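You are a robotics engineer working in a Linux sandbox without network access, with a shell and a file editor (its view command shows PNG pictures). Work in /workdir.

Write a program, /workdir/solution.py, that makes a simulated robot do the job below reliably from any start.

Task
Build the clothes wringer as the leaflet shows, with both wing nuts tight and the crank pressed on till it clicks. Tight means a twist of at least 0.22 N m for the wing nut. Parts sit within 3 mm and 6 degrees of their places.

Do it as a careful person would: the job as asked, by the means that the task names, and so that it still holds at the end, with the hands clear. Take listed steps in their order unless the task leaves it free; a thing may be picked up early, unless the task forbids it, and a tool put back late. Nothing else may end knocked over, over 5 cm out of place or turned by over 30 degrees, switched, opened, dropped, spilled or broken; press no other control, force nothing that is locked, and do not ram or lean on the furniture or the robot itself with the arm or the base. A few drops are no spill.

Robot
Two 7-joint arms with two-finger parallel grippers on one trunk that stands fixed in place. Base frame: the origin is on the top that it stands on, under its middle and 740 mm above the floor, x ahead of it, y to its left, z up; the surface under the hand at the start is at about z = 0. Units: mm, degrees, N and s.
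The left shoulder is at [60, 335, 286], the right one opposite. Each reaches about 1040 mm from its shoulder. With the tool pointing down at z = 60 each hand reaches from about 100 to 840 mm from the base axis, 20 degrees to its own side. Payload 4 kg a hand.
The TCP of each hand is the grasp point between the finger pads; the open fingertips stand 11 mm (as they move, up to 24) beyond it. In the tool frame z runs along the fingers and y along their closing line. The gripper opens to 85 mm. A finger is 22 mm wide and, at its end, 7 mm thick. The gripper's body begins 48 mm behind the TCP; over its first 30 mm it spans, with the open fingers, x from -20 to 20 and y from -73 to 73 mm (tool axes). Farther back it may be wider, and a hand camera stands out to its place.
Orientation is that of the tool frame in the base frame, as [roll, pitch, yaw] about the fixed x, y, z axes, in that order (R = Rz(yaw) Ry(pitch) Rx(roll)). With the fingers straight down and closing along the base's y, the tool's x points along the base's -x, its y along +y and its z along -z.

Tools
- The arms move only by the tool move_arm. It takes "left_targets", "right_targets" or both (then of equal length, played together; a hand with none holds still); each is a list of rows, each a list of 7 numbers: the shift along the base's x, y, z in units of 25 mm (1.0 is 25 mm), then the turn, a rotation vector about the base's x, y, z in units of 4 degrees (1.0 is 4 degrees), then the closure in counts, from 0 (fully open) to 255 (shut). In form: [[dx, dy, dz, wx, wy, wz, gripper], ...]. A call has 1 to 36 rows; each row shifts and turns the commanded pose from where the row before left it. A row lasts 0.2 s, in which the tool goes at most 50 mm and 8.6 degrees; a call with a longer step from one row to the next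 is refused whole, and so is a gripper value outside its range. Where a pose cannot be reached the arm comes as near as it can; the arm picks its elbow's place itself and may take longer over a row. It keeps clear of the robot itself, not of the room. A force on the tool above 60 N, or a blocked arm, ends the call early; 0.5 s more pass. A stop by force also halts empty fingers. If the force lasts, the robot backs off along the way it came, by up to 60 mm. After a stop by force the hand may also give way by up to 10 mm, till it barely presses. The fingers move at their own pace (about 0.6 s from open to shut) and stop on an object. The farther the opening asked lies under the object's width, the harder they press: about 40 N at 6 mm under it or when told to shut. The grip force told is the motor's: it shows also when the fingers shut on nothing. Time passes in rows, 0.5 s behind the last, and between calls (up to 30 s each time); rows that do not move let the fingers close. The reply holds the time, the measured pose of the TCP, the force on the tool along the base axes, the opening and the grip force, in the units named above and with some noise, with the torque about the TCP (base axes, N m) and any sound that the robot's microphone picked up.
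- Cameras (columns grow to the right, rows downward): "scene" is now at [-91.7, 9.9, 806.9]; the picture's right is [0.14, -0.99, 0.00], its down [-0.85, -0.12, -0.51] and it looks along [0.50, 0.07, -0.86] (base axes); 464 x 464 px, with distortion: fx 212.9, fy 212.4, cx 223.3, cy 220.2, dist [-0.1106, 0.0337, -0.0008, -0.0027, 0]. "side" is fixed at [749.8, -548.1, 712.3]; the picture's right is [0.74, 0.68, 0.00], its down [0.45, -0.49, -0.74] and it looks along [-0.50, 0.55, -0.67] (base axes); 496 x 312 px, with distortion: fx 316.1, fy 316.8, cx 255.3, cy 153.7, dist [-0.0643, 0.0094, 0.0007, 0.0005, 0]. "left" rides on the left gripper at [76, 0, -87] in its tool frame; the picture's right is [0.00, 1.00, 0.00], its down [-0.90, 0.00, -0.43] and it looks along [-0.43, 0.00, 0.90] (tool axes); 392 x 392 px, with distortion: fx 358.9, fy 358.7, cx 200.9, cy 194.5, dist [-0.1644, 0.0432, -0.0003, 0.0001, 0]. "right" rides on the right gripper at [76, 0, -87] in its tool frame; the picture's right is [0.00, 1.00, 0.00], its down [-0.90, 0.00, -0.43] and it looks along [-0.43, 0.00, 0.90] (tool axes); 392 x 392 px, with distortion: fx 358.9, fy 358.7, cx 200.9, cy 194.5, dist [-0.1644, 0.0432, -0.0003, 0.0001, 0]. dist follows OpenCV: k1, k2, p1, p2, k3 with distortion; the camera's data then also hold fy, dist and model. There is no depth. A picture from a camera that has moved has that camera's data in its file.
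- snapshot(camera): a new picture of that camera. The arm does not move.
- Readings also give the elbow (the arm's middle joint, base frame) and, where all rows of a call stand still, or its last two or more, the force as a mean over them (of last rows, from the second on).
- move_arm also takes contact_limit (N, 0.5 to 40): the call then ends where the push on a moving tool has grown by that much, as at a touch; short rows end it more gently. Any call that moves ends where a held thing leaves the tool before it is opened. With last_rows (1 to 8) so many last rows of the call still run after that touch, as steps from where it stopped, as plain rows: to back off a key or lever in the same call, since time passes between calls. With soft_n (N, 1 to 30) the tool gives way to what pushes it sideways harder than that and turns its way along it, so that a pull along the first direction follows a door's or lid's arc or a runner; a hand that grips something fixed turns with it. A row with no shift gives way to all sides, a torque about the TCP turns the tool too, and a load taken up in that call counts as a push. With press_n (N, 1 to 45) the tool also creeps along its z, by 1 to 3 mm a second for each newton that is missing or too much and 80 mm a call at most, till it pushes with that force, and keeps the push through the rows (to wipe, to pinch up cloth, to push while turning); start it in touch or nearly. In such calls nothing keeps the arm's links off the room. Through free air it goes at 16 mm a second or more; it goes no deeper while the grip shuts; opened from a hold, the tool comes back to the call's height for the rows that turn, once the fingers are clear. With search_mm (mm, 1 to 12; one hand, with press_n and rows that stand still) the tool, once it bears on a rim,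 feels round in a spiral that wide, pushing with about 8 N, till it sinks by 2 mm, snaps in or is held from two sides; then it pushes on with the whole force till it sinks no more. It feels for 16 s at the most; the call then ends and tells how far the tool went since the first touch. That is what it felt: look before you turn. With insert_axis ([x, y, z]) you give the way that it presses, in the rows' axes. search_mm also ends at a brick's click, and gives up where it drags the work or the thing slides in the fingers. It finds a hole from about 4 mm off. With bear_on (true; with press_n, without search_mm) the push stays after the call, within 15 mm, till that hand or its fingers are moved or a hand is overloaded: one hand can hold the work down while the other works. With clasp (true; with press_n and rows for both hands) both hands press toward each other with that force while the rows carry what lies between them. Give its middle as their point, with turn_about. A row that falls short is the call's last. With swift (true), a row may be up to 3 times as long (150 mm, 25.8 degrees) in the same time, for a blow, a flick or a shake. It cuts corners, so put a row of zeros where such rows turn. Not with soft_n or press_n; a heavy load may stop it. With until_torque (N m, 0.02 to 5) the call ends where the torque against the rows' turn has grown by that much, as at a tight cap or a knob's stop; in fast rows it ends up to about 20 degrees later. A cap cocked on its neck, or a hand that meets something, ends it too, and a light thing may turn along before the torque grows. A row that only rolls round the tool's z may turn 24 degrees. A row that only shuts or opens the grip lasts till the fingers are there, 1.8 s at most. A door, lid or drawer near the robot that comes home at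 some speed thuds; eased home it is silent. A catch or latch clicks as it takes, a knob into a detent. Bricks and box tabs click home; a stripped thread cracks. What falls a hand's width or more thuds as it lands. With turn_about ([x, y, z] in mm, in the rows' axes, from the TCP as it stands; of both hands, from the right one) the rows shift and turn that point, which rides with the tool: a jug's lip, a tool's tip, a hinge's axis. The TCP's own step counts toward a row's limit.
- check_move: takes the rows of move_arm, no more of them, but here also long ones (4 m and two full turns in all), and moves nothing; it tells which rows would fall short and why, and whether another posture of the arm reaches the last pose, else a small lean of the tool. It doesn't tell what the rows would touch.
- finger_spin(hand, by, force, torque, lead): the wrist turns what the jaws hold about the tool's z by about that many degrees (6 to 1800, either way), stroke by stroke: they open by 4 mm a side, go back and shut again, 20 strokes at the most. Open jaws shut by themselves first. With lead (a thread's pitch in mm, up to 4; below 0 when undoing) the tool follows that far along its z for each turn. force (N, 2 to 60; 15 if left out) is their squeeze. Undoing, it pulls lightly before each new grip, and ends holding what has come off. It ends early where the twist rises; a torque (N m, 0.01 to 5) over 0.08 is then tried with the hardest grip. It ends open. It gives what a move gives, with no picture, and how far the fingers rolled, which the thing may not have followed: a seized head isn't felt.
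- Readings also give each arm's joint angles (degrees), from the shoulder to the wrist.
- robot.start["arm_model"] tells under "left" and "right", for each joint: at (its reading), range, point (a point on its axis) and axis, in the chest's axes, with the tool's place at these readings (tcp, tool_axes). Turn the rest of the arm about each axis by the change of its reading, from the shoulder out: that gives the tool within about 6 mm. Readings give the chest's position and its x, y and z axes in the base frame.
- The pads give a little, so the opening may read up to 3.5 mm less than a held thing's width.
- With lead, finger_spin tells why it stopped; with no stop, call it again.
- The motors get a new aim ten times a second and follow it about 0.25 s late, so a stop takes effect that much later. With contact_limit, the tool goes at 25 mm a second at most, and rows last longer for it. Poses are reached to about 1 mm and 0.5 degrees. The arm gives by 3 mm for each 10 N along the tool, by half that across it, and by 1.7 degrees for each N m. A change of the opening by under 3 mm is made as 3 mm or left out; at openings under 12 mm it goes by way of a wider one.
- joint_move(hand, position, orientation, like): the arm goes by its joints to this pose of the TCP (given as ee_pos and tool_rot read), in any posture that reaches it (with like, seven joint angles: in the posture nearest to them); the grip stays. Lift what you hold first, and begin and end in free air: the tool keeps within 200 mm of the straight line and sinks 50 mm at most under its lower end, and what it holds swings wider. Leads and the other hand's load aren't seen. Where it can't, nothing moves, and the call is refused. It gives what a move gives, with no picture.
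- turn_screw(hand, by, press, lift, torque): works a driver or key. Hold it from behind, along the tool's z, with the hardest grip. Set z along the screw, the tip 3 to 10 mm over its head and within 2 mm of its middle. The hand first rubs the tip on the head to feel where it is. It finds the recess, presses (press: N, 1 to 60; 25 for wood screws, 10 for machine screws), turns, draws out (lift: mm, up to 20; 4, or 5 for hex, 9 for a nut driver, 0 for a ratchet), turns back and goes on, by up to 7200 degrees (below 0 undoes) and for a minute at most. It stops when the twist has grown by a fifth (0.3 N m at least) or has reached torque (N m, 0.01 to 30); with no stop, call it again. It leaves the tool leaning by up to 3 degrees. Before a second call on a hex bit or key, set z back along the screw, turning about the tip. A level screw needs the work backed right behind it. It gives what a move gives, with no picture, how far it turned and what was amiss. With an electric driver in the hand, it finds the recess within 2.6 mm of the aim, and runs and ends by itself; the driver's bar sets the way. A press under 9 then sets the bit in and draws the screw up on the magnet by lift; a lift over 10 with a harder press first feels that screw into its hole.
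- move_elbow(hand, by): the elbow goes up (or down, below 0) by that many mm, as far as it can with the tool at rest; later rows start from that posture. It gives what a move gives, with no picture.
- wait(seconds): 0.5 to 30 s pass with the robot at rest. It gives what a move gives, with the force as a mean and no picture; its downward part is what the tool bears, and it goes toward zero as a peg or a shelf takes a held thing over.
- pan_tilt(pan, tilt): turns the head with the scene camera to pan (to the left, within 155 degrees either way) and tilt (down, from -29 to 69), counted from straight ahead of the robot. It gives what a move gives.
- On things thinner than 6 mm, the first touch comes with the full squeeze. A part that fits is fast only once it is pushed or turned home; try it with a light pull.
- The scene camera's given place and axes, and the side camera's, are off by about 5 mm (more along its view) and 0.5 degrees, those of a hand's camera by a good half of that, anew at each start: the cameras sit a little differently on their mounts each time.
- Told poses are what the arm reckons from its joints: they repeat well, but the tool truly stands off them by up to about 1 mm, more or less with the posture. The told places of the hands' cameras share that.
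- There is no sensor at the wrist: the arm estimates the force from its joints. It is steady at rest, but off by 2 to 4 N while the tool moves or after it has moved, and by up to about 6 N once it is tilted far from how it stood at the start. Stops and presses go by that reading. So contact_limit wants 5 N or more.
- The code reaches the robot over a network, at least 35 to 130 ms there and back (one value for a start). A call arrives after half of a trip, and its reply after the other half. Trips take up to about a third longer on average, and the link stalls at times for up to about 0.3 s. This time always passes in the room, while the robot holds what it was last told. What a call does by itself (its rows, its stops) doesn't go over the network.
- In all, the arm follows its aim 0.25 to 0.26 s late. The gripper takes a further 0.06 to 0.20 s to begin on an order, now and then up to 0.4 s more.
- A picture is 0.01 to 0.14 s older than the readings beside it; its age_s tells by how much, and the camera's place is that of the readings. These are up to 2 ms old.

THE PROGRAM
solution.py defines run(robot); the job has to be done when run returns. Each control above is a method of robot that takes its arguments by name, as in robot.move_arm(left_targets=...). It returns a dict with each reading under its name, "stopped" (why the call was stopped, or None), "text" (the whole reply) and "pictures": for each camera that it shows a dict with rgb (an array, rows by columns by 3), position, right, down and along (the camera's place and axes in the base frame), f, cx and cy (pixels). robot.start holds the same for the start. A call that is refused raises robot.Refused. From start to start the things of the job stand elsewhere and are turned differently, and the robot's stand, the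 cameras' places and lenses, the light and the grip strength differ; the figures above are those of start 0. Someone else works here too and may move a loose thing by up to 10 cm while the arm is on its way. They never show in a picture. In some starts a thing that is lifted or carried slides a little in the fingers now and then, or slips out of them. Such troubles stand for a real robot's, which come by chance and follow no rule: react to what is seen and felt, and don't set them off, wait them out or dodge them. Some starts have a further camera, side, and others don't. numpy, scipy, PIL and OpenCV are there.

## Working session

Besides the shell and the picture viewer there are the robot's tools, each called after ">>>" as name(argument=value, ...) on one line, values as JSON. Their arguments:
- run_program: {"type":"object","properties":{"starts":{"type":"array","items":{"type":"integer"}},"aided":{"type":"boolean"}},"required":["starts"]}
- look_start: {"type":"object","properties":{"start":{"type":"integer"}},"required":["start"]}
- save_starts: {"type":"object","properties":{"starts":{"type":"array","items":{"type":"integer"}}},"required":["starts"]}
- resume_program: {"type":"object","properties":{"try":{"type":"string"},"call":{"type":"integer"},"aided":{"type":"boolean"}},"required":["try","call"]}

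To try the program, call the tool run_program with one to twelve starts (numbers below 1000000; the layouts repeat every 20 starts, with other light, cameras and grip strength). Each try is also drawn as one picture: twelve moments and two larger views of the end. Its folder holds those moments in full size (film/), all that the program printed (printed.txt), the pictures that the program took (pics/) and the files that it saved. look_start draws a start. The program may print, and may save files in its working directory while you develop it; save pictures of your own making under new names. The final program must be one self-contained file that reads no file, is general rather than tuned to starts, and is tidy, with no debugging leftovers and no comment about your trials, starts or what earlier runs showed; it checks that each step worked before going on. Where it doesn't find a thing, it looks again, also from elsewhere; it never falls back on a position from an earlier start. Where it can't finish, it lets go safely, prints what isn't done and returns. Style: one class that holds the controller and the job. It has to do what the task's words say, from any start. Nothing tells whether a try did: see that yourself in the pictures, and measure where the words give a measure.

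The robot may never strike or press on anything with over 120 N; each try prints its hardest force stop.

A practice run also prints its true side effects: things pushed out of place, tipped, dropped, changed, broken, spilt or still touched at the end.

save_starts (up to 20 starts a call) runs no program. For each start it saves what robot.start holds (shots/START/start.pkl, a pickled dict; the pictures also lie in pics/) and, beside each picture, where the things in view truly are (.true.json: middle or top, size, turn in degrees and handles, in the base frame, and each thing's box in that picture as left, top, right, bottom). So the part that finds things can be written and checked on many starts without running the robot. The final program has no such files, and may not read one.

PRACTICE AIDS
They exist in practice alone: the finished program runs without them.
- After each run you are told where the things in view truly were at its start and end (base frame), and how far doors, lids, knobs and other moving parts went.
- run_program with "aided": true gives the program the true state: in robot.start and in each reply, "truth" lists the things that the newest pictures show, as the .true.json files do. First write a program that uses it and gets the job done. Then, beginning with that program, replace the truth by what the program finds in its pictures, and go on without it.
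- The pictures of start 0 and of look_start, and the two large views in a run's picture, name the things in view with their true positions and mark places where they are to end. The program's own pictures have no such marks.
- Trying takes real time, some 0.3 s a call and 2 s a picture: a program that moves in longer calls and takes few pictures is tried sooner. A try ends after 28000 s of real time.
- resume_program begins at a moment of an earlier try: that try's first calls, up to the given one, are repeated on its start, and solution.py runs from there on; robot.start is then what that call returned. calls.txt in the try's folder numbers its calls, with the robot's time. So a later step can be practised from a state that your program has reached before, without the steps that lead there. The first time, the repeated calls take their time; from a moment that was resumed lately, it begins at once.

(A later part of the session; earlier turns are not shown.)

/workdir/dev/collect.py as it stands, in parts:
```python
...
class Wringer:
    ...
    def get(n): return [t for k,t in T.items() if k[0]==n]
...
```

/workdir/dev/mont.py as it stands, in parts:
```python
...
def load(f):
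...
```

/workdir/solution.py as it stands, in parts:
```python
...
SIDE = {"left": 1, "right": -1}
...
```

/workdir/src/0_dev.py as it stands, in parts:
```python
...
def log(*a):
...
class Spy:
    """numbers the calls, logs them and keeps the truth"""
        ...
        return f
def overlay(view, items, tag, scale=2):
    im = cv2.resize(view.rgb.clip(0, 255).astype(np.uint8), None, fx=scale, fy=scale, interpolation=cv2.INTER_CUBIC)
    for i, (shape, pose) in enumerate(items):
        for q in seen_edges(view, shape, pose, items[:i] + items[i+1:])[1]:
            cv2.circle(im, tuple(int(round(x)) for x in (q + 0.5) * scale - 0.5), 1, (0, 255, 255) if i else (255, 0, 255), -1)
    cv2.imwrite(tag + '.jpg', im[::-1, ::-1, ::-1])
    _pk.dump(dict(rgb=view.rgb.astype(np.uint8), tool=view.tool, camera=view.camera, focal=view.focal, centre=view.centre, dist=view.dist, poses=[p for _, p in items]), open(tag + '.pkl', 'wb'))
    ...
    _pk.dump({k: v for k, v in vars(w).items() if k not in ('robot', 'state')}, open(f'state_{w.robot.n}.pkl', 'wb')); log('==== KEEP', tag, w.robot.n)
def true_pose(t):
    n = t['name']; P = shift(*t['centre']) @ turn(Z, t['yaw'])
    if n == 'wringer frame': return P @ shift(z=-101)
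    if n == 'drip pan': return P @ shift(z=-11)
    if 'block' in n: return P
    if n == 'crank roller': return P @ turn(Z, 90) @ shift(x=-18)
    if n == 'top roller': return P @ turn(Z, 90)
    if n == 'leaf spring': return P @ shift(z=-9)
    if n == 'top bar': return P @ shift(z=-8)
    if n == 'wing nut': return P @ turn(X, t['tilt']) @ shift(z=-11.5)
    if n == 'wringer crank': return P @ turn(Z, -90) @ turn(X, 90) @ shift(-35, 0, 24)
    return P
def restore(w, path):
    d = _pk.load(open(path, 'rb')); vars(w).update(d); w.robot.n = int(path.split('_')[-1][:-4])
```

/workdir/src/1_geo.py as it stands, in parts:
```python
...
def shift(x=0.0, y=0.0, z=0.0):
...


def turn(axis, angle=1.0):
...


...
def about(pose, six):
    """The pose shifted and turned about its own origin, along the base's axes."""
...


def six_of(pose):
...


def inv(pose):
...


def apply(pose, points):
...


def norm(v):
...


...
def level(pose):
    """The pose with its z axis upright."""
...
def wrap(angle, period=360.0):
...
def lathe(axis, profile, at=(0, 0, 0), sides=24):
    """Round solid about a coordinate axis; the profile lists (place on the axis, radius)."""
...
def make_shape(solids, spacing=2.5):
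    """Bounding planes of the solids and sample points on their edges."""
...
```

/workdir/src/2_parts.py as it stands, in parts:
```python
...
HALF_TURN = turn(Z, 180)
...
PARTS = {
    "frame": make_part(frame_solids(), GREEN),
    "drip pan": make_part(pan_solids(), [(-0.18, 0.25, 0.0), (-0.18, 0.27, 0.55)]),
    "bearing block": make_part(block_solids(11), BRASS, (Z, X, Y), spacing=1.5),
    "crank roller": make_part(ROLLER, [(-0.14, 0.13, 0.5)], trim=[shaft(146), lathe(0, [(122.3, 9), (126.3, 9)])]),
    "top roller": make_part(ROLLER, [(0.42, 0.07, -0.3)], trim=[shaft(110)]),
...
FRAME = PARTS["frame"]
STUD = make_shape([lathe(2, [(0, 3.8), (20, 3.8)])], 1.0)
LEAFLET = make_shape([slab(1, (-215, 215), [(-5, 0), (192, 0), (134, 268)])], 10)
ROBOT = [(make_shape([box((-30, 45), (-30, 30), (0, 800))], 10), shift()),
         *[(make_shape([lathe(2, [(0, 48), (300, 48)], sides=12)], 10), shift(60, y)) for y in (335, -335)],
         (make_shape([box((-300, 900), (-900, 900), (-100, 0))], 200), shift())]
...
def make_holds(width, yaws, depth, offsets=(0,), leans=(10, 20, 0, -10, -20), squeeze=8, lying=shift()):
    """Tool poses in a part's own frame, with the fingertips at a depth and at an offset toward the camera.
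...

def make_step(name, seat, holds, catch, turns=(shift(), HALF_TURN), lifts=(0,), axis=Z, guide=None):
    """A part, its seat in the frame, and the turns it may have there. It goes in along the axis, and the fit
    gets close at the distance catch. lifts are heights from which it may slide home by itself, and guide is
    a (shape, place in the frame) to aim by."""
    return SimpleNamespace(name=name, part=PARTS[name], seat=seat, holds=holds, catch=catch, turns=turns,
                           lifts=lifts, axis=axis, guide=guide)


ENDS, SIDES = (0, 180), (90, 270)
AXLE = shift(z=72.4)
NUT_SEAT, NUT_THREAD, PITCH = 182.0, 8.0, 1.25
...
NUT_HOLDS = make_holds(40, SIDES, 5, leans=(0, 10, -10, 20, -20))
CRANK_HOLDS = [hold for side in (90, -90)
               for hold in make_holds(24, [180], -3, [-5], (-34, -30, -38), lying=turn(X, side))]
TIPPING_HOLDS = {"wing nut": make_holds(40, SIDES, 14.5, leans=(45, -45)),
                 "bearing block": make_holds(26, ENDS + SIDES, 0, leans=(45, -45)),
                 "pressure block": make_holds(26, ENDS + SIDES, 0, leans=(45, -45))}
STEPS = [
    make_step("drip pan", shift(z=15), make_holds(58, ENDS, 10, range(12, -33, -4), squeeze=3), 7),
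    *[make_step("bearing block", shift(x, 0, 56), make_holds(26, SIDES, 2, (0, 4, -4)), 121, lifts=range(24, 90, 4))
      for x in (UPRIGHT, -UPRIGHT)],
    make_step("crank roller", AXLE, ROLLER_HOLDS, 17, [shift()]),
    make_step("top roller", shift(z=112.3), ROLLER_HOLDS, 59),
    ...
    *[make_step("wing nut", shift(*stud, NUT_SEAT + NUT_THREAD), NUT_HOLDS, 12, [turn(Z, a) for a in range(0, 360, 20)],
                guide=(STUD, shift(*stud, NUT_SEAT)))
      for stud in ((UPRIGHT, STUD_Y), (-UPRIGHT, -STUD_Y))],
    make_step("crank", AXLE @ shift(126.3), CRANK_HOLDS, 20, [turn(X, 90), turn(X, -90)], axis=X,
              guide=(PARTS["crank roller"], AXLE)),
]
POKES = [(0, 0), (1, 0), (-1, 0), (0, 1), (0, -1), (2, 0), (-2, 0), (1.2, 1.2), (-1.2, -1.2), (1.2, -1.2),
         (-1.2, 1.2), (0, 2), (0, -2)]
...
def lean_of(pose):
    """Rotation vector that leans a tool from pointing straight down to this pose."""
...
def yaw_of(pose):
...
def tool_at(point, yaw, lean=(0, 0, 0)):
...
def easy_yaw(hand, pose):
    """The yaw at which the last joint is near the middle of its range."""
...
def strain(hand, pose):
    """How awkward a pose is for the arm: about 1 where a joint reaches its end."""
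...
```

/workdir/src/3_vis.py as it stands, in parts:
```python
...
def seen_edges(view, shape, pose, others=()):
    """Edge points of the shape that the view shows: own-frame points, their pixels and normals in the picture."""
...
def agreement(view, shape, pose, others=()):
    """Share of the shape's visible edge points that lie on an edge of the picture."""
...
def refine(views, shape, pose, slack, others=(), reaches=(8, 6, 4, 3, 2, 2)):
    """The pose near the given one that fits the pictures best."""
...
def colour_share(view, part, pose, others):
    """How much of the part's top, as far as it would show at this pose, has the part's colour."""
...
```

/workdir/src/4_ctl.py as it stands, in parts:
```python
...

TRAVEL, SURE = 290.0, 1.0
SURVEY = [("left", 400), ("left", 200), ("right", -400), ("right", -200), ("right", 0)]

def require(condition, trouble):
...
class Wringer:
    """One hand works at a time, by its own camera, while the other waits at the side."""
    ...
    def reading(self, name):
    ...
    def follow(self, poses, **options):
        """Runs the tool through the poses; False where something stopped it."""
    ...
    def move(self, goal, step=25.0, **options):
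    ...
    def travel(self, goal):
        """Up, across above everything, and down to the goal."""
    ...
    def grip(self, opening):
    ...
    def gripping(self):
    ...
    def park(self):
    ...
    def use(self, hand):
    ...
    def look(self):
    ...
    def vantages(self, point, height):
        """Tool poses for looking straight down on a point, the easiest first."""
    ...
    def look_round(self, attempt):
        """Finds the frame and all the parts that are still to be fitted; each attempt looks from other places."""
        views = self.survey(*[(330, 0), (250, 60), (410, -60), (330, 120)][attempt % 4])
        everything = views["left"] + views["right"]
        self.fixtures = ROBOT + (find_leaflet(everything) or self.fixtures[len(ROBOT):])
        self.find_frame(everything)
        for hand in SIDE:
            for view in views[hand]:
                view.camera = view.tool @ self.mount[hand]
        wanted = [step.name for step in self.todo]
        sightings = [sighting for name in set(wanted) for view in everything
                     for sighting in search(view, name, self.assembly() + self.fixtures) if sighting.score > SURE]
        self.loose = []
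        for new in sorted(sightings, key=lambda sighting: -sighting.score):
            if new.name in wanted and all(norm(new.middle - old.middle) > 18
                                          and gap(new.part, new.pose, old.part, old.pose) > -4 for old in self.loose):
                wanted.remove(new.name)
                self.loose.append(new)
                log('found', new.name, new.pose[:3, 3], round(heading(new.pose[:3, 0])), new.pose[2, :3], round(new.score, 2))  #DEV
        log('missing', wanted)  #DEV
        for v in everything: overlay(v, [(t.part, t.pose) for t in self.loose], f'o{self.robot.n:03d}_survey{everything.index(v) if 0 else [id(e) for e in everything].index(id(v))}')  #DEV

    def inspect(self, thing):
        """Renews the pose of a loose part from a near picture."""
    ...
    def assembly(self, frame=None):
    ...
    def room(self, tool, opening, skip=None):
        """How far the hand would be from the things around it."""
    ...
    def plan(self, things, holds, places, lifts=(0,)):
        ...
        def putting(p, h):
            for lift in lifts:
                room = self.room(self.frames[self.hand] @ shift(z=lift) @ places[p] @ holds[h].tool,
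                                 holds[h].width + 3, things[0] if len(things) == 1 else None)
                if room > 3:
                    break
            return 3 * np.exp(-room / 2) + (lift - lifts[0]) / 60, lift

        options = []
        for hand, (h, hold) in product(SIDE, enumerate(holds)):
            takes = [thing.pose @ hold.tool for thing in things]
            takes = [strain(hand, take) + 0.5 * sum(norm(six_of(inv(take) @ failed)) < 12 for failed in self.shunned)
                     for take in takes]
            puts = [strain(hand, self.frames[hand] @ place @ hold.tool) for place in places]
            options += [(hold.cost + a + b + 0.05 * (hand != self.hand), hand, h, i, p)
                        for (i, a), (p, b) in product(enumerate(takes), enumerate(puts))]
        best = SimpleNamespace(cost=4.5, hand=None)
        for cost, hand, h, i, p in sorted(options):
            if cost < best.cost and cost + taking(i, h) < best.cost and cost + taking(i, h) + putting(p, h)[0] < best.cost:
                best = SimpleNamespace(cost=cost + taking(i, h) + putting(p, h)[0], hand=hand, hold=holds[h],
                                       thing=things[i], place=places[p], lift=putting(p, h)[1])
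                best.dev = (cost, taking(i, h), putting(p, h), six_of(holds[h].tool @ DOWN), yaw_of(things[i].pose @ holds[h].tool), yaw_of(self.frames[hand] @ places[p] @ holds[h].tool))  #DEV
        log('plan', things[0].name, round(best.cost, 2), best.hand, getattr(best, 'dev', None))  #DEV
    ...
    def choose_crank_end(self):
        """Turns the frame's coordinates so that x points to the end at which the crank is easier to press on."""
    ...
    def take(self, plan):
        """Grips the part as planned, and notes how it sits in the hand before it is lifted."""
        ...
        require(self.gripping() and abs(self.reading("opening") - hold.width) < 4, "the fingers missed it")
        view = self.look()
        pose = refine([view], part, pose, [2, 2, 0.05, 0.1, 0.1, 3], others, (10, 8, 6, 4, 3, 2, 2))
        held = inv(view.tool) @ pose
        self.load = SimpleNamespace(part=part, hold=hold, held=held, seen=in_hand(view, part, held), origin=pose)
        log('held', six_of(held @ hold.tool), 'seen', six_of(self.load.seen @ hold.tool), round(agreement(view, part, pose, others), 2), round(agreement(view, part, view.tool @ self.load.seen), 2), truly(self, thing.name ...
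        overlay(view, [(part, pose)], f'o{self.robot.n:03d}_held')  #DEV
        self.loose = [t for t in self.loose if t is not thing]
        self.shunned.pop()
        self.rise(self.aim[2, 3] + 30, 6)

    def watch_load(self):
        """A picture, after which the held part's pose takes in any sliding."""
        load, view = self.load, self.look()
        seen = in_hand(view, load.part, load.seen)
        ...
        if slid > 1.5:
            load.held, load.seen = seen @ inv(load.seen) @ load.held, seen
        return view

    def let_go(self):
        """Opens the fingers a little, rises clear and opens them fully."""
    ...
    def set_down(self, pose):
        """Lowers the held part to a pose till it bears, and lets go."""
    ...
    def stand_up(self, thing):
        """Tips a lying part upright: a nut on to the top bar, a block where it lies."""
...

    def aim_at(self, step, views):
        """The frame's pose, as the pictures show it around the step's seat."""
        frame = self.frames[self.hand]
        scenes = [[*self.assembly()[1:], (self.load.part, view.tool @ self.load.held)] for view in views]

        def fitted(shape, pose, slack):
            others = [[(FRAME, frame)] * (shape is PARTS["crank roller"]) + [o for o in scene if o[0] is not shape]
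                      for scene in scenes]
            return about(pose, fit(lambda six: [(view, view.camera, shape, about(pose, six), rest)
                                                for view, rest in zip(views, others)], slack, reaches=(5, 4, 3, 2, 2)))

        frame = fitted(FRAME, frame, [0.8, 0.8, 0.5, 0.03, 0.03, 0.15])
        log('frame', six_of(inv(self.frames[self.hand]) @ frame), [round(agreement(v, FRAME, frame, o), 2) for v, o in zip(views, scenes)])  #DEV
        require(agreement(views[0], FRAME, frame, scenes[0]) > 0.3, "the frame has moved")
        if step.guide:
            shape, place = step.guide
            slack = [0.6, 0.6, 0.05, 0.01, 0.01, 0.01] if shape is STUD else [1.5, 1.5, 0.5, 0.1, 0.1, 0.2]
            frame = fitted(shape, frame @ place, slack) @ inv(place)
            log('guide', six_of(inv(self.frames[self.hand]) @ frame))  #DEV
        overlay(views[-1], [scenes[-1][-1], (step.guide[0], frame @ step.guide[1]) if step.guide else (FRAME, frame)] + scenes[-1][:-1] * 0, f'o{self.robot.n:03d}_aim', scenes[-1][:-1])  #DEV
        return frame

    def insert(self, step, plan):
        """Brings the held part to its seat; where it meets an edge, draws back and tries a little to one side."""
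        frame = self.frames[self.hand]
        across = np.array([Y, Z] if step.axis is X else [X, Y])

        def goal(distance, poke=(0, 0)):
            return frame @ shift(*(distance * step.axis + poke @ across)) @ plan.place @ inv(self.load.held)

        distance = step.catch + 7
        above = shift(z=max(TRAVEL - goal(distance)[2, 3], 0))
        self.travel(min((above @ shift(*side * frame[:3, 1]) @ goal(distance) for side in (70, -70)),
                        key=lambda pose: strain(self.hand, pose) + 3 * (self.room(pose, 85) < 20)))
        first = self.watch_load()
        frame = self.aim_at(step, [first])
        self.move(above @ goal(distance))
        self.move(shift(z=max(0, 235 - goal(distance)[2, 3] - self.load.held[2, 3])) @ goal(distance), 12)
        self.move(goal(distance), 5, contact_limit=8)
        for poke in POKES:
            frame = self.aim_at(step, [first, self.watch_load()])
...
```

```bash
cd /workdir; python3 - <<'EOF'
p='/workdir/src/4_ctl.py'; s=open(p).read()
a=s.index("    def aim_at(self")
s=s[:a]+'''    def aim_at(self, step, views):
        """The frame's pose, as the pictures show it around the step's seat."""
        others = self.assembly()[1:]
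        frame = refine(views, FRAME, self.frames[self.hand], [0.8, 0.8, 0.5, 0.03, 0.03, 0.15], others, FINE)
        log('frame', six_of(inv(self.frames[self.hand]) @ frame), [round(agreement(v, FRAME, frame, others), 2) for v in views])  #DEV
        require(agreement(views[0], FRAME, frame, others) > 0.3, "the frame has moved")
        if step.guide:
            shape, place = step.guide
            frame = refine(views, shape, frame @ place, [0.8, 0.8, 0.3, 0.01, 0.01, 0.01], (), FINE) @ inv(place)
            log('guide', six_of(inv(self.frames[self.hand]) @ frame))  #DEV
        overlay(views[-1], [views[-1].blockers[-1], (step.guide[0], frame @ step.guide[1]) if step.guide else (FRAME, frame)], f'o{self.robot.n:03d}_aim', others * (not step.guide))  #DEV
        return frame

    def insert(self, step, plan):
        """Brings the held part to its seat; where it meets an edge, draws back and tries a little to one side."""
        frame = self.frames[self.hand]
        across = np.array([Y, Z] if step.axis is X else [X, Y])

        def goal(distance, poke=(0, 0)):
            return frame @ shift(*(distance * step.axis + poke @ across)) @ plan.place @ inv(self.load.held)

        def still_to_go():
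            return (inv(frame) @ self.tool() @ self.load.held - plan.place)[:3, 3] @ step.axis

        distance = step.catch + 7
        above = shift(z=max(TRAVEL - goal(distance)[2, 3], 0))
        self.travel(min((above @ shift(*side * frame[:3, 1]) @ goal(distance) for side in (70, -70)),
                        key=lambda pose: strain(self.hand, pose) + 3 * (self.room(pose, 85) < 20)))
        first = self.watch_load()
        frame = self.aim_at(step, [first])
        self.move(above @ goal(distance))
        if not self.move(goal(distance), 5, contact_limit=8):
            require(step.axis is Z, "something is in the way")
            distance = still_to_go() + 7
            self.move(goal(distance), 2)
        for poke in POKES:
            frame = self.aim_at(step, [first, self.watch_load()])
            self.move(goal(distance, poke), 2)
            self.move(goal(plan.lift or -3, poke), 1.3, contact_limit=6)
            log('POKE', step.name, poke, round(still_to_go() - plan.lift, 2))  #DEV
            if still_to_go() < plan.lift + (6 if step.axis is X else 2.5):
                return
            distance = still_to_go() + 7
            self.move(goal(distance, poke), 2)
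        self.move(goal(max(distance, step.catch + 7)), 3)
        raise RuntimeError("it does not go in")

    def see_seated(self, step):
        """The part's pose if the camera sees it in its seat, else None."""
        view, others, found = self.look(), self.assembly(), []
        for seat in [self.frames[self.hand] @ step.seat @ way for way in step.ways]:
            pose = refine([view], step.part, seat, step.play, others, (8, 6, *FINE))
            edges, colour = agreement(view, step.part, pose, others), colour_share(view, step.part, pose, others)
            found.append((edges + colour, edges > 0.4 and colour > 0.25 and norm((pose - seat)[:3, 3]) < 5, pose))
        _, fits, pose = max(found, key=lambda entry: entry[0])
        log('SEATED', step.name, fits, six_of(inv(self.frames[self.hand] @ step.seat) @ pose), round(agreement(view, step.part, pose, others), 2), round(colour_share(view, step.part, pose, others), 2), truly(self, step.name, pose))  #DEV
        overlay(view, [(step.part, pose)], f'o{self.robot.n:03d}_seated', others)  #DEV
        return pose if fits else None

    def seated(self, step):
        """Whether the part is seen in its seat from either of two places above it."""
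        point = apply(self.frames[self.hand], step.seat[:3, 3] * [1.25, 1, 1])
        for vantage in self.vantages(point, 400)[:2]:
            self.travel(vantage)
            if self.see_seated(step) is not None:
                return True
        return False

    # ------------------------------------------------------------ the wing nuts and the crank

    def twist(self):
        """The torque against turning clockwise, as the resting arm reads it."""
        self.follow([self.aim] * 2)
        return self.reading("torque")[2]

    def roll(self, angle, pace, sink=0.0, **options):
        """Turns the tool clockwise about the vertical, sinking evenly."""
        count, start = int(np.ceil(abs(angle) / pace)), self.aim
        shares = np.arange(1, count + 1) / count
        return self.follow([about(start, np.array([0, 0, -sink, 0, 0, -angle]) * share) for share in shares], **options)

    def spare_roll(self, tool=None):
        """How far the wrist can comfortably go on turning clockwise."""
        tool = self.aim if tool is None else tool
        return 90 + wrap(yaw_of(tool) - easy_yaw(self.hand, tool))

    def stroke(self, height):
        """Turns the gripped nut, which is so high above its seat, till the wrist ends or the twist rises."""
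        while self.spare_roll() > 5:
            angle = self.spare_roll()
            if not self.roll(angle, 12 if height > 2 else 5, angle * PITCH / 360, until_torque=0.35):
                for _ in range(6):
                    self.roll(1.5, 1.5)
                    if self.twist() > 0.6:
                        return
                if self.twist() > 0.42:
                    return

    def tighten(self, step):
        """Screws the nut down by half turns, till the twist that it bears is well over what is asked."""
        frame, hold = self.frames[self.hand], NUT_HOLDS[0]
        stud = apply(frame, step.seat[:3, 3])
        self.travel(tool_at(stud + 70 * Z, easy_yaw(self.hand, tool_at(stud, 0)) + 45))
        nut = self.see_seated(step)
        require(nut is not None, "it is not on its stud")
        height = nut[2, 3] - NUT_SEAT
        goal = min((level(nut) @ t @ hold.tool for t in (shift(), HALF_TURN)), key=lambda t: abs(self.spare_roll(t) - 120))
        self.grip(hold.width + 12)
        self.move(shift(z=25) @ goal)
        self.move(goal, 2.5, contact_limit=8)
        require(norm((self.tool() - goal)[:3, 3]) < 3, "the fingers met something")
        for count in range(22):
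            self.grip(hold.width - hold.squeeze)
            require(self.gripping() and self.reading("opening") > hold.width - 4, "the fingers missed its wings")
            if count < 2:
                self.move(shift(z=-1) @ self.aim)
            before = self.spare_roll()
            self.stroke(height)
            height -= (before - self.spare_roll()) * PITCH / 360
            loaded = self.twist()
            self.grip(hold.width + 12)
            twist = loaded - self.twist()
            log('STROKE', round(height, 2), loaded, round(twist, 2))  #DEV
            if loaded > 0.42 and twist > 0.28:
                return self.let_go()
            self.roll(-180 if self.spare_roll() < 30 else 1, 12)
        raise RuntimeError("it does not get tight")

    def press_crank(self):
        """Pushes the held crank along the roller, ever harder, till it clicks; takes it off again if it does not."""
        out, start = self.frames[self.hand][:3, 0], self.aim
        for depth in range(4, 40, 4):
            free = self.follow([shift(*(back - depth) * out) @ start for back in (3, 2, 1, 0, 0, 0)])
            if any(sound in self.state["text"].partition("heard")[2] for sound in ("snap", "click")):
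                return self.move(self.tool(), 3)
            if not free:
                break
            self.aim = shift(*-depth * out) @ start
        self.move(shift(*30 * out) @ start, 3)
        raise RuntimeError("it does not click")

    def hang_crank(self, step):
        """Turns the crank by its hub till it hangs down, with the roller drawn back to the middle."""
        seat, width = self.frames[self.hand] @ step.seat, HUB_HOLD.width
        if self.load:
            self.load = None
            self.grip(width + 12)
        else:
            self.travel(seat @ shift(z=30) @ HUB_HOLD.tool)
        for _ in range(7):
            crank = self.see_seated(step)
            require(crank is not None, "it is not on the roller")
            out, aside, _, rolled = six_of(inv(seat) @ crank)[:4]
            if abs(rolled) < 3 and abs(out) < 1.5:
                self.move(self.aim @ shift(z=-30), 5)
                return self.let_go()
            by = np.clip(-rolled, -32, 32)
            way = [seat @ shift(out * (1 - share), aside) @ turn(X, by * (share - 0.5)) @ HUB_HOLD.tool
                   for share in np.linspace(0, 1, 10)]
            self.grip(width + 12)
            require(self.move(way[0], 3, contact_limit=10), "the fingers met something")
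            self.grip(width - HUB_HOLD.squeeze)
            self.follow(way[1:] + way[-1:])
            self.grip(width + 12)
            self.move(seat @ HUB_HOLD.tool, 3, contact_limit=10)
        raise RuntimeError("it does not turn down")

    # ------------------------------------------------------------ the job

    def prepare(self, again):
        if not again:
            self.use("left")
            self.look_round(0)
        self.choose_crank_end()

    def fit_part(self, step, again):
        if again and self.seated(step):
            return
        things = [thing for thing in self.loose if thing.name == step.name]
        require(things, "it is not to be seen")
        places = [step.seat @ t for t in step.turns]
        plan = self.plan(things, step.holds, places, step.lifts) if len(things) > 1 else None
        thing = plan.thing if plan and plan.hand else things[0]
        self.inspect(thing)
        if step.name in TIPPING_HOLDS and abs(thing.pose[2, 2]) < 0.7:
            self.stand_up(thing)
        plan = self.plan([thing], step.holds, places, step.lifts)
        self.take(plan)
        self.insert(step, plan)
        if step.name == "crank":
            return self.press_crank()
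        self.let_go()
        require(self.see_seated(step) is not None or self.seated(step), "it does not sit in its place")

    def recover(self):
        """Puts back what the hand holds, and brings the hand up clear."""
        if self.load and self.gripping():
            self.set_down(self.load.origin)
        else:
            self.let_go()

    def persist(self, name, action):
        """Does something; where that fails, looks round and has another go, with the same hand to begin."""
        for attempt in range(5):
            try:
                if attempt:
                    hand = self.hand
                    self.recover()
                    self.look_round(attempt - 1)
                    self.use(hand)
                return action(attempt > 0)
            except (RuntimeError, self.robot.Refused) as trouble:
                print(f"{name}: {trouble}")
                log('TROUBLE', name, trouble)  #DEV
        raise RuntimeError(name)

    def do_step(self, step):
        self.persist(step.name, lambda again: self.fit_part(step, again))
        if step.name == "wing nut":
            keep(self, 'nut on')  #DEV
            self.persist(step.name, lambda again: self.tighten(step))
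        if step.name == "crank":
            self.persist(step.name, lambda again: self.hang_crank(step))
        self.built.append((step.part, step.seat))

    def build(self):
        try:
            if not self.frames:  #DEV0
                self.persist("looking round", self.prepare)
            while self.todo:
                keep(self, self.todo[0].name)  #DEV
                self.do_step(self.todo[0])
                self.todo.pop(0)
            print("The wringer is built.")
        except RuntimeError:
            print("Not done:", ", ".join(step.name for step in self.todo))
            self.recover()
        self.park()


def run(robot):
    return dev_run(robot)  #DEV
    Wringer(robot).build()
'''
s=s.replace('''            load.held, load.seen = seen @ inv(load.seen) @ load.held, seen
''','''            load.held, load.seen = seen @ inv(load.seen) @ load.held, seen
        view.blockers.append((load.part, view.tool @ load.held))
''')
s=s.replace("        self.shunned.pop()\n","")
s=s.replace("things[0] if len(things) == 1 else None)","things[0])")
s=s.replace("TRAVEL, SURE = 290.0, 1.0\n","TRAVEL, SURE, FINE = 290.0, 1.0, (5, 4, 3, 2, 2)\n")
s=s.replace("f'o{self.robot.n:03d}_survey{everything.index(v) if 0 else [id(e) for e in everything].index(id(v))}'","f'o{self.robot.n:03d}_survey{[id(e) for e in everything].index(id(v))}'")
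open(p,'w').write(s)

p='/workdir/src/2_parts.py'; s=open(p).read()
a=s.index("def make_step"); b=s.index("ENDS, SIDES")
s=s[:a]+'''def make_step(name, seat, holds, catch, turns=(shift(), HALF_TURN), lifts=(0,), axis=Z, guide=None,
              ways=(shift(),), play=(1.5, 1.5, 1.5, 1, 1, 1)):
    """A part and its seat in the frame. It goes in along the axis with one of the turns, and the fit gets close at
    the distance catch. lifts are heights from which it may slide home by itself; guide is a (shape, place in the
    frame) to aim by. Once in, it is looked for at each of the ways from its seat, give or take the play."""
    return SimpleNamespace(name=name, part=PARTS[name], seat=seat, holds=holds, catch=catch, turns=turns,
                           lifts=lifts, axis=axis, guide=guide, ways=ways, play=play)


'''+s[b:]
s=s.replace('''                guide=(STUD, shift(*stud, NUT_SEAT)))''','''                guide=(STUD, shift(*stud, NUT_SEAT)), play=(0.5, 0.5, 2, 0.3, 0.3, 8),
                ways=[shift(z=z) @ turn(Z, a) for z in (-1, -6) for a in range(0, 180, 20)])''')
s=s.replace('''              guide=(PARTS["crank roller"], AXLE)),''','''              guide=(SPIGOT, AXLE), play=(1.5, 1.5, 0.3, 6, 6, 0.5), ways=[turn(X, a) for a in range(-100, 101, 10)]),''')
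s=s.replace('''LEAFLET = ''','''SPIGOT = make_shape([lathe(0, [(122.3, 9), (126.3, 9)]), lathe(0, [(126.3, 5), (146, 5)])], 1.0)
LEAFLET = ''')
s=s.replace('''CRANK_HOLDS = ''','''HUB_HOLD = make_holds(24, [180], -3, [-5], [-34])[0]
CRANK_HOLDS = ''')
open(p,'w').write(s)

p='/workdir/src/0_dev.py'; s=open(p).read()
a=s.index("def overlay"); b=s.index("def true_pose")
s=s[:a]+'''def overlay(view, items, tag, others=(), scale=2):
    im = cv2.resize(view.rgb.clip(0, 255).astype(np.uint8), None, fx=scale, fy=scale, interpolation=cv2.INTER_CUBIC)
    for i, (shape, pose) in enumerate(items):
        for q in seen_edges(view, shape, pose, items[:i] + items[i+1:] + list(others))[1]:
            cv2.circle(im, tuple(int(round(x)) for x in (q + 0.5) * scale - 0.5), 1, (0, 255, 255) if i else (255, 0, 255), -1)
    cv2.imwrite(tag + '.jpg', im[::-1, ::-1, ::-1])
    _pk.dump(dict(rgb=view.rgb.astype(np.uint8), tool=view.tool, camera=view.camera, focal=view.focal, centre=view.centre, dist=view.dist, poses=[p for _, p in items],
                  opening=_W.reading('opening'), table=_W.table[_W.hand], truth=_W.robot.truth, frame=_W.frames.get(_W.hand), nbuilt=len(_W.built), hand=_W.hand), open(tag + '.pkl', 'wb'))
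def keep(w, tag):
    d = {k: v for k, v in vars(w).items() if k not in ('robot', 'state', 'todo', 'built', 'loose', 'fixtures')}
    d['done'] = len(w.built); d['leaflet'] = [p for _, p in w.fixtures[len(ROBOT):]]
    d['loose'] = [(t.name, t.pose, [r is t.rest for r in t.part.rests].index(True), t.middle) for t in w.loose]
    _pk.dump(d, open(f'state_{w.robot.n}.pkl', 'wb')); log('==== KEEP', tag, w.robot.n)
def restore(w, path):
    d = _pk.load(open(path, 'rb')); n = d.pop('done')
    w.todo = STEPS[n:]; w.built = [(s.part, s.seat) for s in STEPS[:n]]; w.fixtures = ROBOT + [(LEAFLET, p) for p in d.pop('leaflet')]
    w.loose = [SimpleNamespace(name=a, part=PARTS[a], pose=p, rest=PARTS[a].rests[r], middle=m) for a, p, r, m in d.pop('loose')]
    vars(w).update(d); w.robot.n = int(path.split('_')[-1][:-4])
def truly(w, name, pose):
    ts = [t for t in (w.robot.truth or []) if t['name'].replace('wringer ', '') in ([name] if name else PARTS) and (name or 'frame' not in t['name'])]
    if not ts: return ''
    t = min(ts, key=lambda t: norm((true_pose(t) - pose)[:3, 3]))
    return f"TRUE {t['centre']} y{t['yaw']} t{t['tilt']} d{pose[:3, :3].T @ (true_pose(t) - pose)[:3, 3]}"
def dev_run(robot):
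    global _W
    import traceback
    robot = Spy(robot)
    if RESUME:
        w = _W = Wringer.__new__(Wringer); w.robot = robot; restore(w, RESUME)
        w.state = robot.r.wait(seconds=0.5); robot.n += 1
    else: w = _W = Wringer(robot)
    try: w.build()
    except Exception: log(traceback.format_exc()); print(traceback.format_exc())
    log('END', w.state['time'])
'''+s[b:s.index('def restore')]
s=s.replace("def true_pose","def true_pose") 
open(p,'w').write(s)
EOF
cat > mk.sh <<'EOF'
#!/bin/bash
# dev build: mk.sh [resume state file]
cd /workdir/src; (cat 1_geo.py; if [ -n "$1" ]; then echo "RESUME='$1'"; else echo "RESUME=None"; fi; cat 0_dev.py 2_parts.py 3_vis.py 4_ctl.py) > ../solution.py; cd ..; python3 -c "import solution"
EOF
chmod +x mk.sh; time ./mk.sh; tail -22 src/0_dev.py; python3 -m pyflakes solution.py 2>&1 | head
```

```text
    global _W
    import traceback
    robot = Spy(robot)
    if RESUME:
        w = _W = Wringer.__new__(Wringer); w.robot = robot; restore(w, RESUME)
        w.state = robot.r.wait(seconds=0.5); robot.n += 1
    else: w = _W = Wringer(robot)
    try: w.build()
    except Exception: log(traceback.format_exc()); print(traceback.format_exc())
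    log('END', w.state['time'])
def true_pose(t):
    n = t['name']; P = shift(*t['centre']) @ turn(Z, t['yaw'])
    if n == 'wringer frame': return P @ shift(z=-101)
    if n == 'drip pan': return P @ shift(z=-11)
    if 'block' in n: return P
    if n == 'crank roller': return P @ turn(Z, 90) @ shift(x=-18)
    if n == 'top roller': return P @ turn(Z, 90)
    if n == 'leaf spring': return P @ shift(z=-9)
    if n == 'top bar': return P @ shift(z=-8)
    if n == 'wing nut': return P @ turn(X, t['tilt']) @ shift(z=-11.5)
    if n == 'wringer crank': return P @ turn(Z, -90) @ turn(X, 90) @ shift(-35, 0, 24)
    return P
python3.13: No module named pyflakes
real	0m0.995s
user	0m1.197s
sys	0m0.157s
```

```bash
cd /workdir; cat tab.py; cat > dev/t_plan.py <<'EOF'
import sys,glob,json,time
src=open('/workdir/solution.py').read(); exec(src)
OUT=[]
def log(*a): OUT.append(a)
for s in map(int,sys.argv[1:]):
    T={}
    for f in glob.glob(f'/workdir/shots/{s}/**/*.true.json',recursive=True):
        d=json.load(open(f)); d=d if isinstance(d,list) else d.get('things',d)
        for t in d: T[t['name'],tuple(t['centre'])]=t
    w=Wringer.__new__(Wringer); w.hand='left'; w.built=[]; w.loose=[]; w.shunned=[]; w.fixtures=list(ROBOT)
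    for t in T.values():
        n=t['name'].replace('wringer ','')
        if n=='frame': w.frames={h:true_pose(t) for h in SIDE}
        elif n=='leaflet': w.fixtures.append((LEAFLET,shift(t['centre'][0]-96,t['centre'][1])))
        elif n in PARTS: w.loose.append(SimpleNamespace(name=n,part=PARTS[n],pose=true_pose(t),middle=np.array(t['centre'],float)))
    t0=time.time(); OUT.clear(); w.choose_crank_end(); line=[f"ends {OUT[0][2]} {OUT[1][2]}"]
    for st in STEPS:
        th=[t for t in w.loose if t.name==st.name]
        p=w.plan(th,st.holds,[st.seat@t for t in st.turns],st.lifts); thing=p.thing if p.hand else th[0]
        if st.name=='wing nut' and abs(thing.pose[2,2])<.7:
            p=w.plan([thing],TIPPING_HOLDS[st.name],[shift(z=182)@turn(Z,a) for a in range(0,360,20)]); line.append(f"tip {p.hand[0]}{p.cost:.1f}")
            thing.pose=w.frames['left']@p.place; p=w.plan([thing],st.holds,[st.seat@t for t in st.turns])
        line.append(f"{st.name[:4]} {p.hand[0]}{p.cost:.1f}"+(f"({p.dev[0]:.1f},{p.dev[1]:.1f},{p.dev[2][0]:.1f},{p.lift})" if p.cost>0.9 else '') if p.hand else st.name+' NONE')
        if p.hand: w.hand=p.hand
        w.loose=[t for t in w.loose if t is not thing]; w.built.append((st.part,st.seat))
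    print(s,' | '.join(line),f'{time.time()-t0:.0f}s',flush=True)
EOF
(python3 dev/t_plan.py 0 1 2 3 4 5 6 7 8 9 > /tmp/p1 2>&1 & python3 dev/t_plan.py 10 11 12 13 14 15 16 17 18 19 > /tmp/p2 2>&1; wait); cat /tmp/p1 /tmp/p2
```

```text
import json,glob,pickle
for s in range(20):
    th={}
    for f in sorted(glob.glob(f'shots/{s}/pics/*.true.json')):
        for t in json.load(open(f))['things']:
            th[(t['name'],tuple(t['centre']))]=t
    d=pickle.load(open(f'shots/{s}/start.pkl','rb'))
    print('==',s,list(d['pictures']),d['head pan, tilt'],d['left_ee_pos'],d['right_ee_pos'],d['chest position'],[ (c,p['rgb'].shape[:2],p['f']) for c,p in d['pictures'].items()])
    print('; '.join(f"{k[0].replace('wringer ','')} {[int(x) for x in k[1]]} y{int(t['yaw'])} t{t['tilt']}" for k,t in sorted(th.items())))
0 ends 0.59 4.5 | drip r0.5 | bear l0.8 | bear l0.7 | cran l0.7 | top  l0.6 | pres l0.4 | pres l0.4 | leaf l0.3 | top  r0.5 | wing l0.3 | wing r0.1 | cran l0.9 5s
1 ends 4.5 0.22 | drip l0.9(0.8,0.0,0.1,0) | bear l0.6 | bear l0.8 | cran l0.6 | top  l0.5 | pres l0.3 | pres l0.5 | leaf l0.1 | top  l0.4 | wing r0.1 | wing r0.2 | cran l0.5 4s
2 ends 0.62 0.29 | drip l0.6 | bear l0.8 | bear l0.7 | cran l0.5 | top  l0.6 | pres l0.4 | pres r0.4 | leaf r0.3 | top  r0.4 | wing l0.1 | wing r0.1 | cran l0.6 5s
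3 ends 0.36 0.14 | drip r0.5 | bear l0.9 | bear l0.6 | cran l0.5 | top  l0.6 | pres l0.4 | pres l0.4 | leaf l0.3 | top  r0.5 | wing r0.1 | tip r0.6 | wing r0.1 | cran l0.5 4s
Traceback (most recent call last):
  File "/workdir/dev/t_plan.py", line 21, in <module>
    p=w.plan([thing],TIPPING_HOLDS[st.name],[shift(z=182)@turn(Z,a) for a in range(0,360,20)]); line.append(f"tip {p.hand[0]}{p.cost:.1f}")
                                                                                                                   ~~~~~~^^^
TypeError: 'NoneType' object is not subscriptable
10 ends 0.89 0.47 | drip r0.3 | bear r0.9(0.4,0.0,0.5,48) | bear l1.3(0.8,0.0,0.5,48) | cran l0.7 | top  r0.3 | pres r0.4 | pres r0.6 | leaf r0.4 | top  r0.4 | wing r0.1 | tip r0.3 | wing r0.1 | cran l0.8 4s
11 ends 4.5 0.33 | drip r0.3 | bear r0.9(0.4,0.0,0.5,48) | bear l1.2(0.7,0.0,0.5,48) | cran l0.7 | top  r0.3 | pres r0.5 | pres r0.6 | leaf r0.4 | top  r0.4 | wing r0.0 | tip l0.5 | wing r0.1 | cran l0.6 3s
Traceback (most recent call last):
  File "/workdir/dev/t_plan.py", line 21, in <module>
    p=w.plan([thing],TIPPING_HOLDS[st.name],[shift(z=182)@turn(Z,a) for a in range(0,360,20)]); line.append(f"tip {p.hand[0]}{p.cost:.1f}")
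                                                                                                                   ~~~~~~^^^
TypeError: 'NoneType' object is not subscriptable
```

```bash
cd /workdir; python3 - <<'EOF'
p='/workdir/src/2_parts.py'; s=open(p).read()
s=s.replace('''TIPPING_HOLDS = {"wing nut": make_holds(40, SIDES, 14.5, leans=(45, -45)),''','''TIPPING_HOLDS = {"wing nut": [hold for sign in (1, -1)
                              for hold in make_holds(40, SIDES, 16, [2.5 * sign], [60 * sign, 75 * sign, 90 * sign])],''')
open(p,'w').write(s)
p='/workdir/dev/t_plan.py'; s=open(p).read()
s=s.replace('''            p=w.plan([thing],TIPPING_HOLDS[st.name],[shift(z=182)@turn(Z,a) for a in range(0,360,20)]); line.append(f"tip {p.hand[0]}{p.cost:.1f}")
''','''            for k in (0,1):
                thing.pose=thing.pose@shift(z=11.5)@turn(X,180)@shift(z=-11.5)
                p=w.plan([thing],TIPPING_HOLDS[st.name],[shift(z=182)@turn(Z,a) for a in range(0,360,20)]); line.append(f"tip {p.hand[0]}{p.cost:.1f} {norm(lean_of(p.hold.tool)):.0f}({p.dev[0]:.1f},{p.dev[1]:.1f},{p.dev[2][0]:.1f})" if p.hand else 'tip NONE')
''')
open(p,'w').write(s)
EOF
./mk.sh; (python3 dev/t_plan.py 3 4 5 6 7 8 9 10 11 > /tmp/p1 2>&1 & python3 dev/t_plan.py 12 13 14 15 16 17 18 19 > /tmp/p2 2>&1; wait); cat /tmp/p1 /tmp/p2
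```

```text
3 ends 0.36 0.14 | drip r0.5 | bear l0.9 | bear l0.6 | cran l0.5 | top  l0.6 | pres l0.4 | pres l0.4 | leaf l0.3 | top  r0.5 | wing r0.1 | tip l0.3 60(0.1,0.1,0.1) | tip r0.3 60(0.1,0.1,0.1) | wing r0.1 | cran l0.5 5s
4 ends 4.5 0.28 | drip r0.3 | bear r0.9(0.4,0.0,0.5,48) | bear l1.2(0.7,0.0,0.5,48) | cran l0.7 | top  r0.3 | pres r0.5 | pres l0.6 | leaf r0.4 | top  r0.4 | wing r0.0 | tip l0.3 60(0.1,0.1,0.1) | tip l0.5 75(0.2,0.0,0.2) | wing r0.1 | cran l0.6 4s
5 ends 0.2 0.14 | drip l0.8 | bear l0.8 | bear l0.6 | cran l0.4 | top  l0.5 | pres l0.4 | pres l0.4 | leaf l0.1 | top  l0.3 | wing r0.3 | tip r0.5 75(0.3,0.0,0.2) | tip r0.2 60(0.0,0.1,0.1) | wing l0.2 | cran l0.4 5s
6 ends 0.57 0.8 | drip r0.5 | bear l0.7 | bear l0.8 | cran l0.7 | top  l0.6 | pres l0.4 | pres l0.4 | leaf l0.3 | top  r0.5 | wing r0.0 | tip r0.5 75(0.2,0.1,0.2) | tip r0.3 60(0.1,0.1,0.1) | wing l0.2 | cran l0.7 5s
7 ends 0.79 0.27 | drip r0.4 | bear l0.9 | bear l0.7 | cran l0.6 | top  l0.5 | pres l0.4 | pres r0.4 | leaf r0.3 | top  r0.3 | wing l0.1 | wing r0.1 | cran l0.6 5s
8 ends 1.05 4.5 | drip r0.4 | bear l0.8 | bear l0.8 | cran l0.9(0.9,0.0,0.0,0) | top  r0.5 | pres r0.5 | pres l0.6 | leaf r0.4 | top  r0.4 | wing r0.0 | wing r0.1 | cran l1.3(1.0,0.0,0.3,0) 5s
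9 ends 4.5 4.5 | drip r0.3 | bear l1.0(0.4,0.0,0.6,44) | bear l1.2(0.6,0.0,0.6,44) | cran r0.9 | top  r0.2 | pres r0.4 | pres r0.6 | leaf r0.4 | top  r0.4 | wing r0.0 | tip l0.6 75(0.3,0.1,0.2) | tip r0.3 60(0.1,0.1,0.1) | wing r0.1 | crank NONE 4s
10 ends 0.89 0.47 | drip r0.3 | bear r0.9(0.4,0.0,0.5,48) | bear l1.3(0.8,0.0,0.5,48) | cran l0.7 | top  r0.3 | pres r0.4 | pres r0.6 | leaf r0.4 | top  r0.4 | wing r0.1 | tip l0.3 60(0.1,0.1,0.1) | tip r0.3 60(0.0,0.1,0.1) | wing r0.1 | cran l0.8 4s
11 ends 4.5 0.33 | drip r0.3 | bear r0.9(0.4,0.0,0.5,48) | bear l1.2(0.7,0.0,0.5,48) | cran l0.7 | top  r0.3 | pres r0.5 | pres r0.6 | leaf r0.4 | top  r0.4 | wing r0.0 | tip l0.7 75(0.3,0.3,0.2) | tip l0.5 75(0.3,0.0,0.2) | wing r0.1 | cran l0.6 3s
12 ends 0.21 0.58 | drip l0.6 | bear l0.6 | bear l0.8 | cran l0.5 | top  l0.6 | pres l0.4 | pres l0.5 | leaf l0.3 | top  r0.5 | wing r0.1 | tip r0.7 60(0.1,0.6,0.1) | tip r0.3 60(0.1,0.1,0.1) | wing l0.2 | cran l0.5 5s
13 ends 0.22 0.1 | drip l0.7 | bear l0.8 | bear l0.6 | cran l0.4 | top  l0.4 | pres l0.4 | pres l0.4 | leaf l0.2 | top  l0.4 | wing l0.4 | tip r0.4 75(0.2,0.0,0.2) | tip r0.4 60(0.2,0.1,0.1) | wing l0.1 | cran l0.4 6s
14 ends 0.74 0.15 | drip r0.4 | bear l0.9(0.4,0.0,0.6,44) | bear l0.7 | cran l0.6 | top  l0.5 | pres r0.4 | pres r0.5 | leaf r0.3 | top  r0.3 | wing l0.1 | wing r0.1 | cran l0.5 5s
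15 ends 0.22 4.5 | drip r0.4 | bear l0.9 | bear l0.8 | cran l0.6 | top  l0.5 | pres r0.4 | pres r0.5 | leaf r0.3 | top  r0.3 | wing r0.1 | tip l0.3 60(0.1,0.1,0.1) | tip l0.5 75(0.2,0.1,0.2) | wing r0.1 | cran l0.5 5s
16 ends 4.5 0.26 | drip r0.3 | bear r0.9 | bear l1.0(0.4,0.0,0.6,44) | cran l0.6 | top  r0.3 | pres r0.5 | pres r0.5 | leaf r0.3 | top  r0.3 | wing r0.0 | tip r1.7 60(0.1,1.4,0.1) | tip l0.7 75(0.3,0.2,0.2) | wing r0.1 | cran l0.6 5s
17 ends 4.5 0.34 | drip r0.3 | bear l0.9 | bear l0.9(0.4,0.0,0.6,44) | cran l0.6 | top  r0.3 | pres r0.5 | pres r0.3 | leaf r0.3 | top  r0.3 | wing r0.0 | tip l0.5 75(0.3,0.0,0.2) | tip l0.7 75(0.3,0.2,0.2) | wing r0.1 | cran l0.6 5s
18 ends 0.85 0.21 | drip r0.4 | bear l0.9 | bear l0.8 | cran l0.6 | top  l0.5 | pres r0.4 | pres r0.5 | leaf r0.3 | top  r0.3 | wing r0.1 | tip r0.6 75(0.2,0.2,0.2) | tip r0.3 60(0.0,0.1,0.1) | wing r0.1 | cran l0.5 5s
19 ends 0.82 0.15 | drip r0.4 | bear r0.9(0.3,0.0,0.6,44) | bear l0.8 | cran l0.6 | top  l0.5 | pres r0.5 | pres r0.5 | leaf r0.3 | top  r0.3 | wing r0.1 | tip r0.4 75(0.2,0.0,0.2) | tip r0.5 75(0.2,0.1,0.2) | wing r0.1 | cran l0.5 5s
```

```bash
cd /workdir; python3 - <<'EOF'
p='/workdir/src/2_parts.py'; s=open(p).read()
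s=s.replace("CRANK_HOLDS, 20, [turn(X, 90), turn(X, -90)], axis=X,","CRANK_HOLDS, 20,\n              [turn(X, side + roll) for roll in (0, 15, -15, 30, -30) for side in (90, -90)], axis=X,")
s=s.replace("for a in range(-100, 101, 10)]","for a in range(-120, 121, 10)]")
open(p,'w').write(s)
p='/workdir/src/4_ctl.py'; s=open(p).read()
s=s.replace('''            puts = [strain(hand, self.frames[hand] @ place @ hold.tool) for place in places]
''','''            puts = [self.frames[hand] @ place @ hold.tool for place in places]
            puts = [strain(hand, put) + 0.6 * (1 + put[2, 2]) for put in puts]
''')
a=s.index("    def hang_crank"); b=s.index("    # ------------------------------------------------------------ the job")
s=s[:a]+'''    def hang_crank(self, step):
        """Turns the crank by its hub till it hangs down, with the roller drawn back to the middle."""
        seat, width = self.frames[self.hand] @ step.seat, HUB_HOLD.width

        def tool(roll, out=0.0, aside=0.0):
            return seat @ shift(out, aside) @ turn(X, roll) @ HUB_HOLD.tool

        def effort(roll):
            return strain(self.hand, tool(roll)) + 3 * (self.room(tool(roll), width + 12) < 3) + (roll / 80) ** 2

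        if not self.load:
            self.travel(shift(z=40) @ tool(min(range(-40, 41, 8), key=effort), 10))
        self.load = None
        self.grip(width + 12)
        for _ in range(8):
            crank = self.see_seated(step)
            require(crank is not None, "it is not on the roller")
            out, aside, _, rolled = six_of(inv(seat) @ crank)[:4]
            if abs(rolled) < 3 and abs(out) < 1.5:
                self.move(self.aim @ shift(z=-30), 5)
                return self.let_go()
            by = np.clip(-rolled, -32, 32)
            start = min(range(-48, 49, 8), key=lambda roll: effort(roll) + effort(roll + by) + 9 * (abs(rolled - roll) > 94))
            require(self.move(tool(start, out, aside), 3, contact_limit=10), "the fingers met something")
            self.grip(width - HUB_HOLD.squeeze)
            self.follow([tool(start + by * share, out * (1 - share), aside) for share in np.minimum(np.arange(1, 12) / 9, 1)])
            self.grip(width + 12)
        raise RuntimeError("it does not turn down")

'''+s[b:]
open(p,'w').write(s)
EOF
./mk.sh; (python3 dev/t_plan.py 0 6 8 9 > /tmp/p1 2>&1 & python3 dev/t_plan.py 10 11 4 17 > /tmp/p2 2>&1; wait); cat /tmp/p1 /tmp/p2
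```

```text
0 ends 0.51 4.5 | drip r0.6 | bear l0.8 | bear l0.7 | cran l0.7 | top  l0.6 | pres l0.4 | pres l0.4 | leaf l0.3 | top  r0.5 | wing l0.3 | wing r0.1 | cran l0.8 5s
6 ends 0.55 0.42 | drip r0.5 | bear l0.8 | bear l0.6 | cran l0.6 | top  l0.6 | pres l0.4 | pres l0.4 | leaf l0.3 | top  r0.5 | wing r0.1 | tip r0.9 75(0.7,0.1,0.2) | tip r0.6 60(0.4,0.1,0.1) | wing r0.1 | cran l0.6 5s
8 ends 0.72 0.34 | drip r0.4 | bear l0.8 | bear l0.7 | cran l0.7 | top  r0.6 | pres r0.5 | pres l0.6 | leaf r0.4 | top  r0.4 | wing r0.1 | wing r0.0 | cran l0.6 5s
9 ends 4.5 1.39 | drip r0.3 | bear r0.9(0.4,0.0,0.5,48) | bear l1.3(0.8,0.0,0.5,48) | cran l0.8 | top  r0.3 | pres r0.4 | pres r0.6 | leaf r0.4 | top  r0.4 | wing r0.0 | tip l1.0 75(0.7,0.1,0.2) | tip r0.7 60(0.4,0.1,0.2) | wing r0.1 | cran l0.7 4s
10 ends 0.64 0.37 | drip r0.3 | bear r1.0(0.5,0.0,0.5,48) | bear l1.3(0.8,0.0,0.6,44) | cran l0.8 | top  r0.3 | pres r0.4 | pres r0.6 | leaf r0.4 | top  r0.4 | wing r0.1 | tip l0.6 60(0.4,0.1,0.1) | tip r0.6 60(0.3,0.1,0.1) | wing r0.1 | cran l0.7 4s
11 ends 0.94 0.34 | drip r0.3 | bear r1.0(0.4,0.0,0.5,48) | bear l1.3(0.8,0.0,0.5,48) | cran l0.8 | top  r0.3 | pres r0.5 | pres r0.6 | leaf r0.4 | top  r0.4 | wing r0.0 | tip l1.2 75(0.7,0.3,0.2) | tip l0.9 75(0.7,0.0,0.2) | wing r0.1 | cran l0.6 4s
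4 ends 1.09 0.36 | drip r0.3 | bear r1.0(0.4,0.0,0.5,48) | bear l1.3(0.8,0.0,0.5,48) | cran l0.8 | top  r0.3 | pres r0.5 | pres l0.7 | leaf r0.4 | top  r0.4 | wing r0.0 | tip l0.6 60(0.4,0.1,0.1) | tip l0.9 75(0.7,0.0,0.2) | wing r0.1 | cran l0.7 4s
17 ends 1.15 0.36 | drip r0.3 | bear l0.9(0.4,0.0,0.5,48) | bear l0.9(0.4,0.0,0.6,44) | cran l0.7 | top  r0.3 | pres r0.5 | pres r0.4 | leaf r0.3 | top  r0.3 | wing r0.0 | tip l0.9 75(0.7,0.0,0.2) | tip l1.1 75(0.7,0.2,0.2) | wing r0.1 | cran l0.7 5s
```

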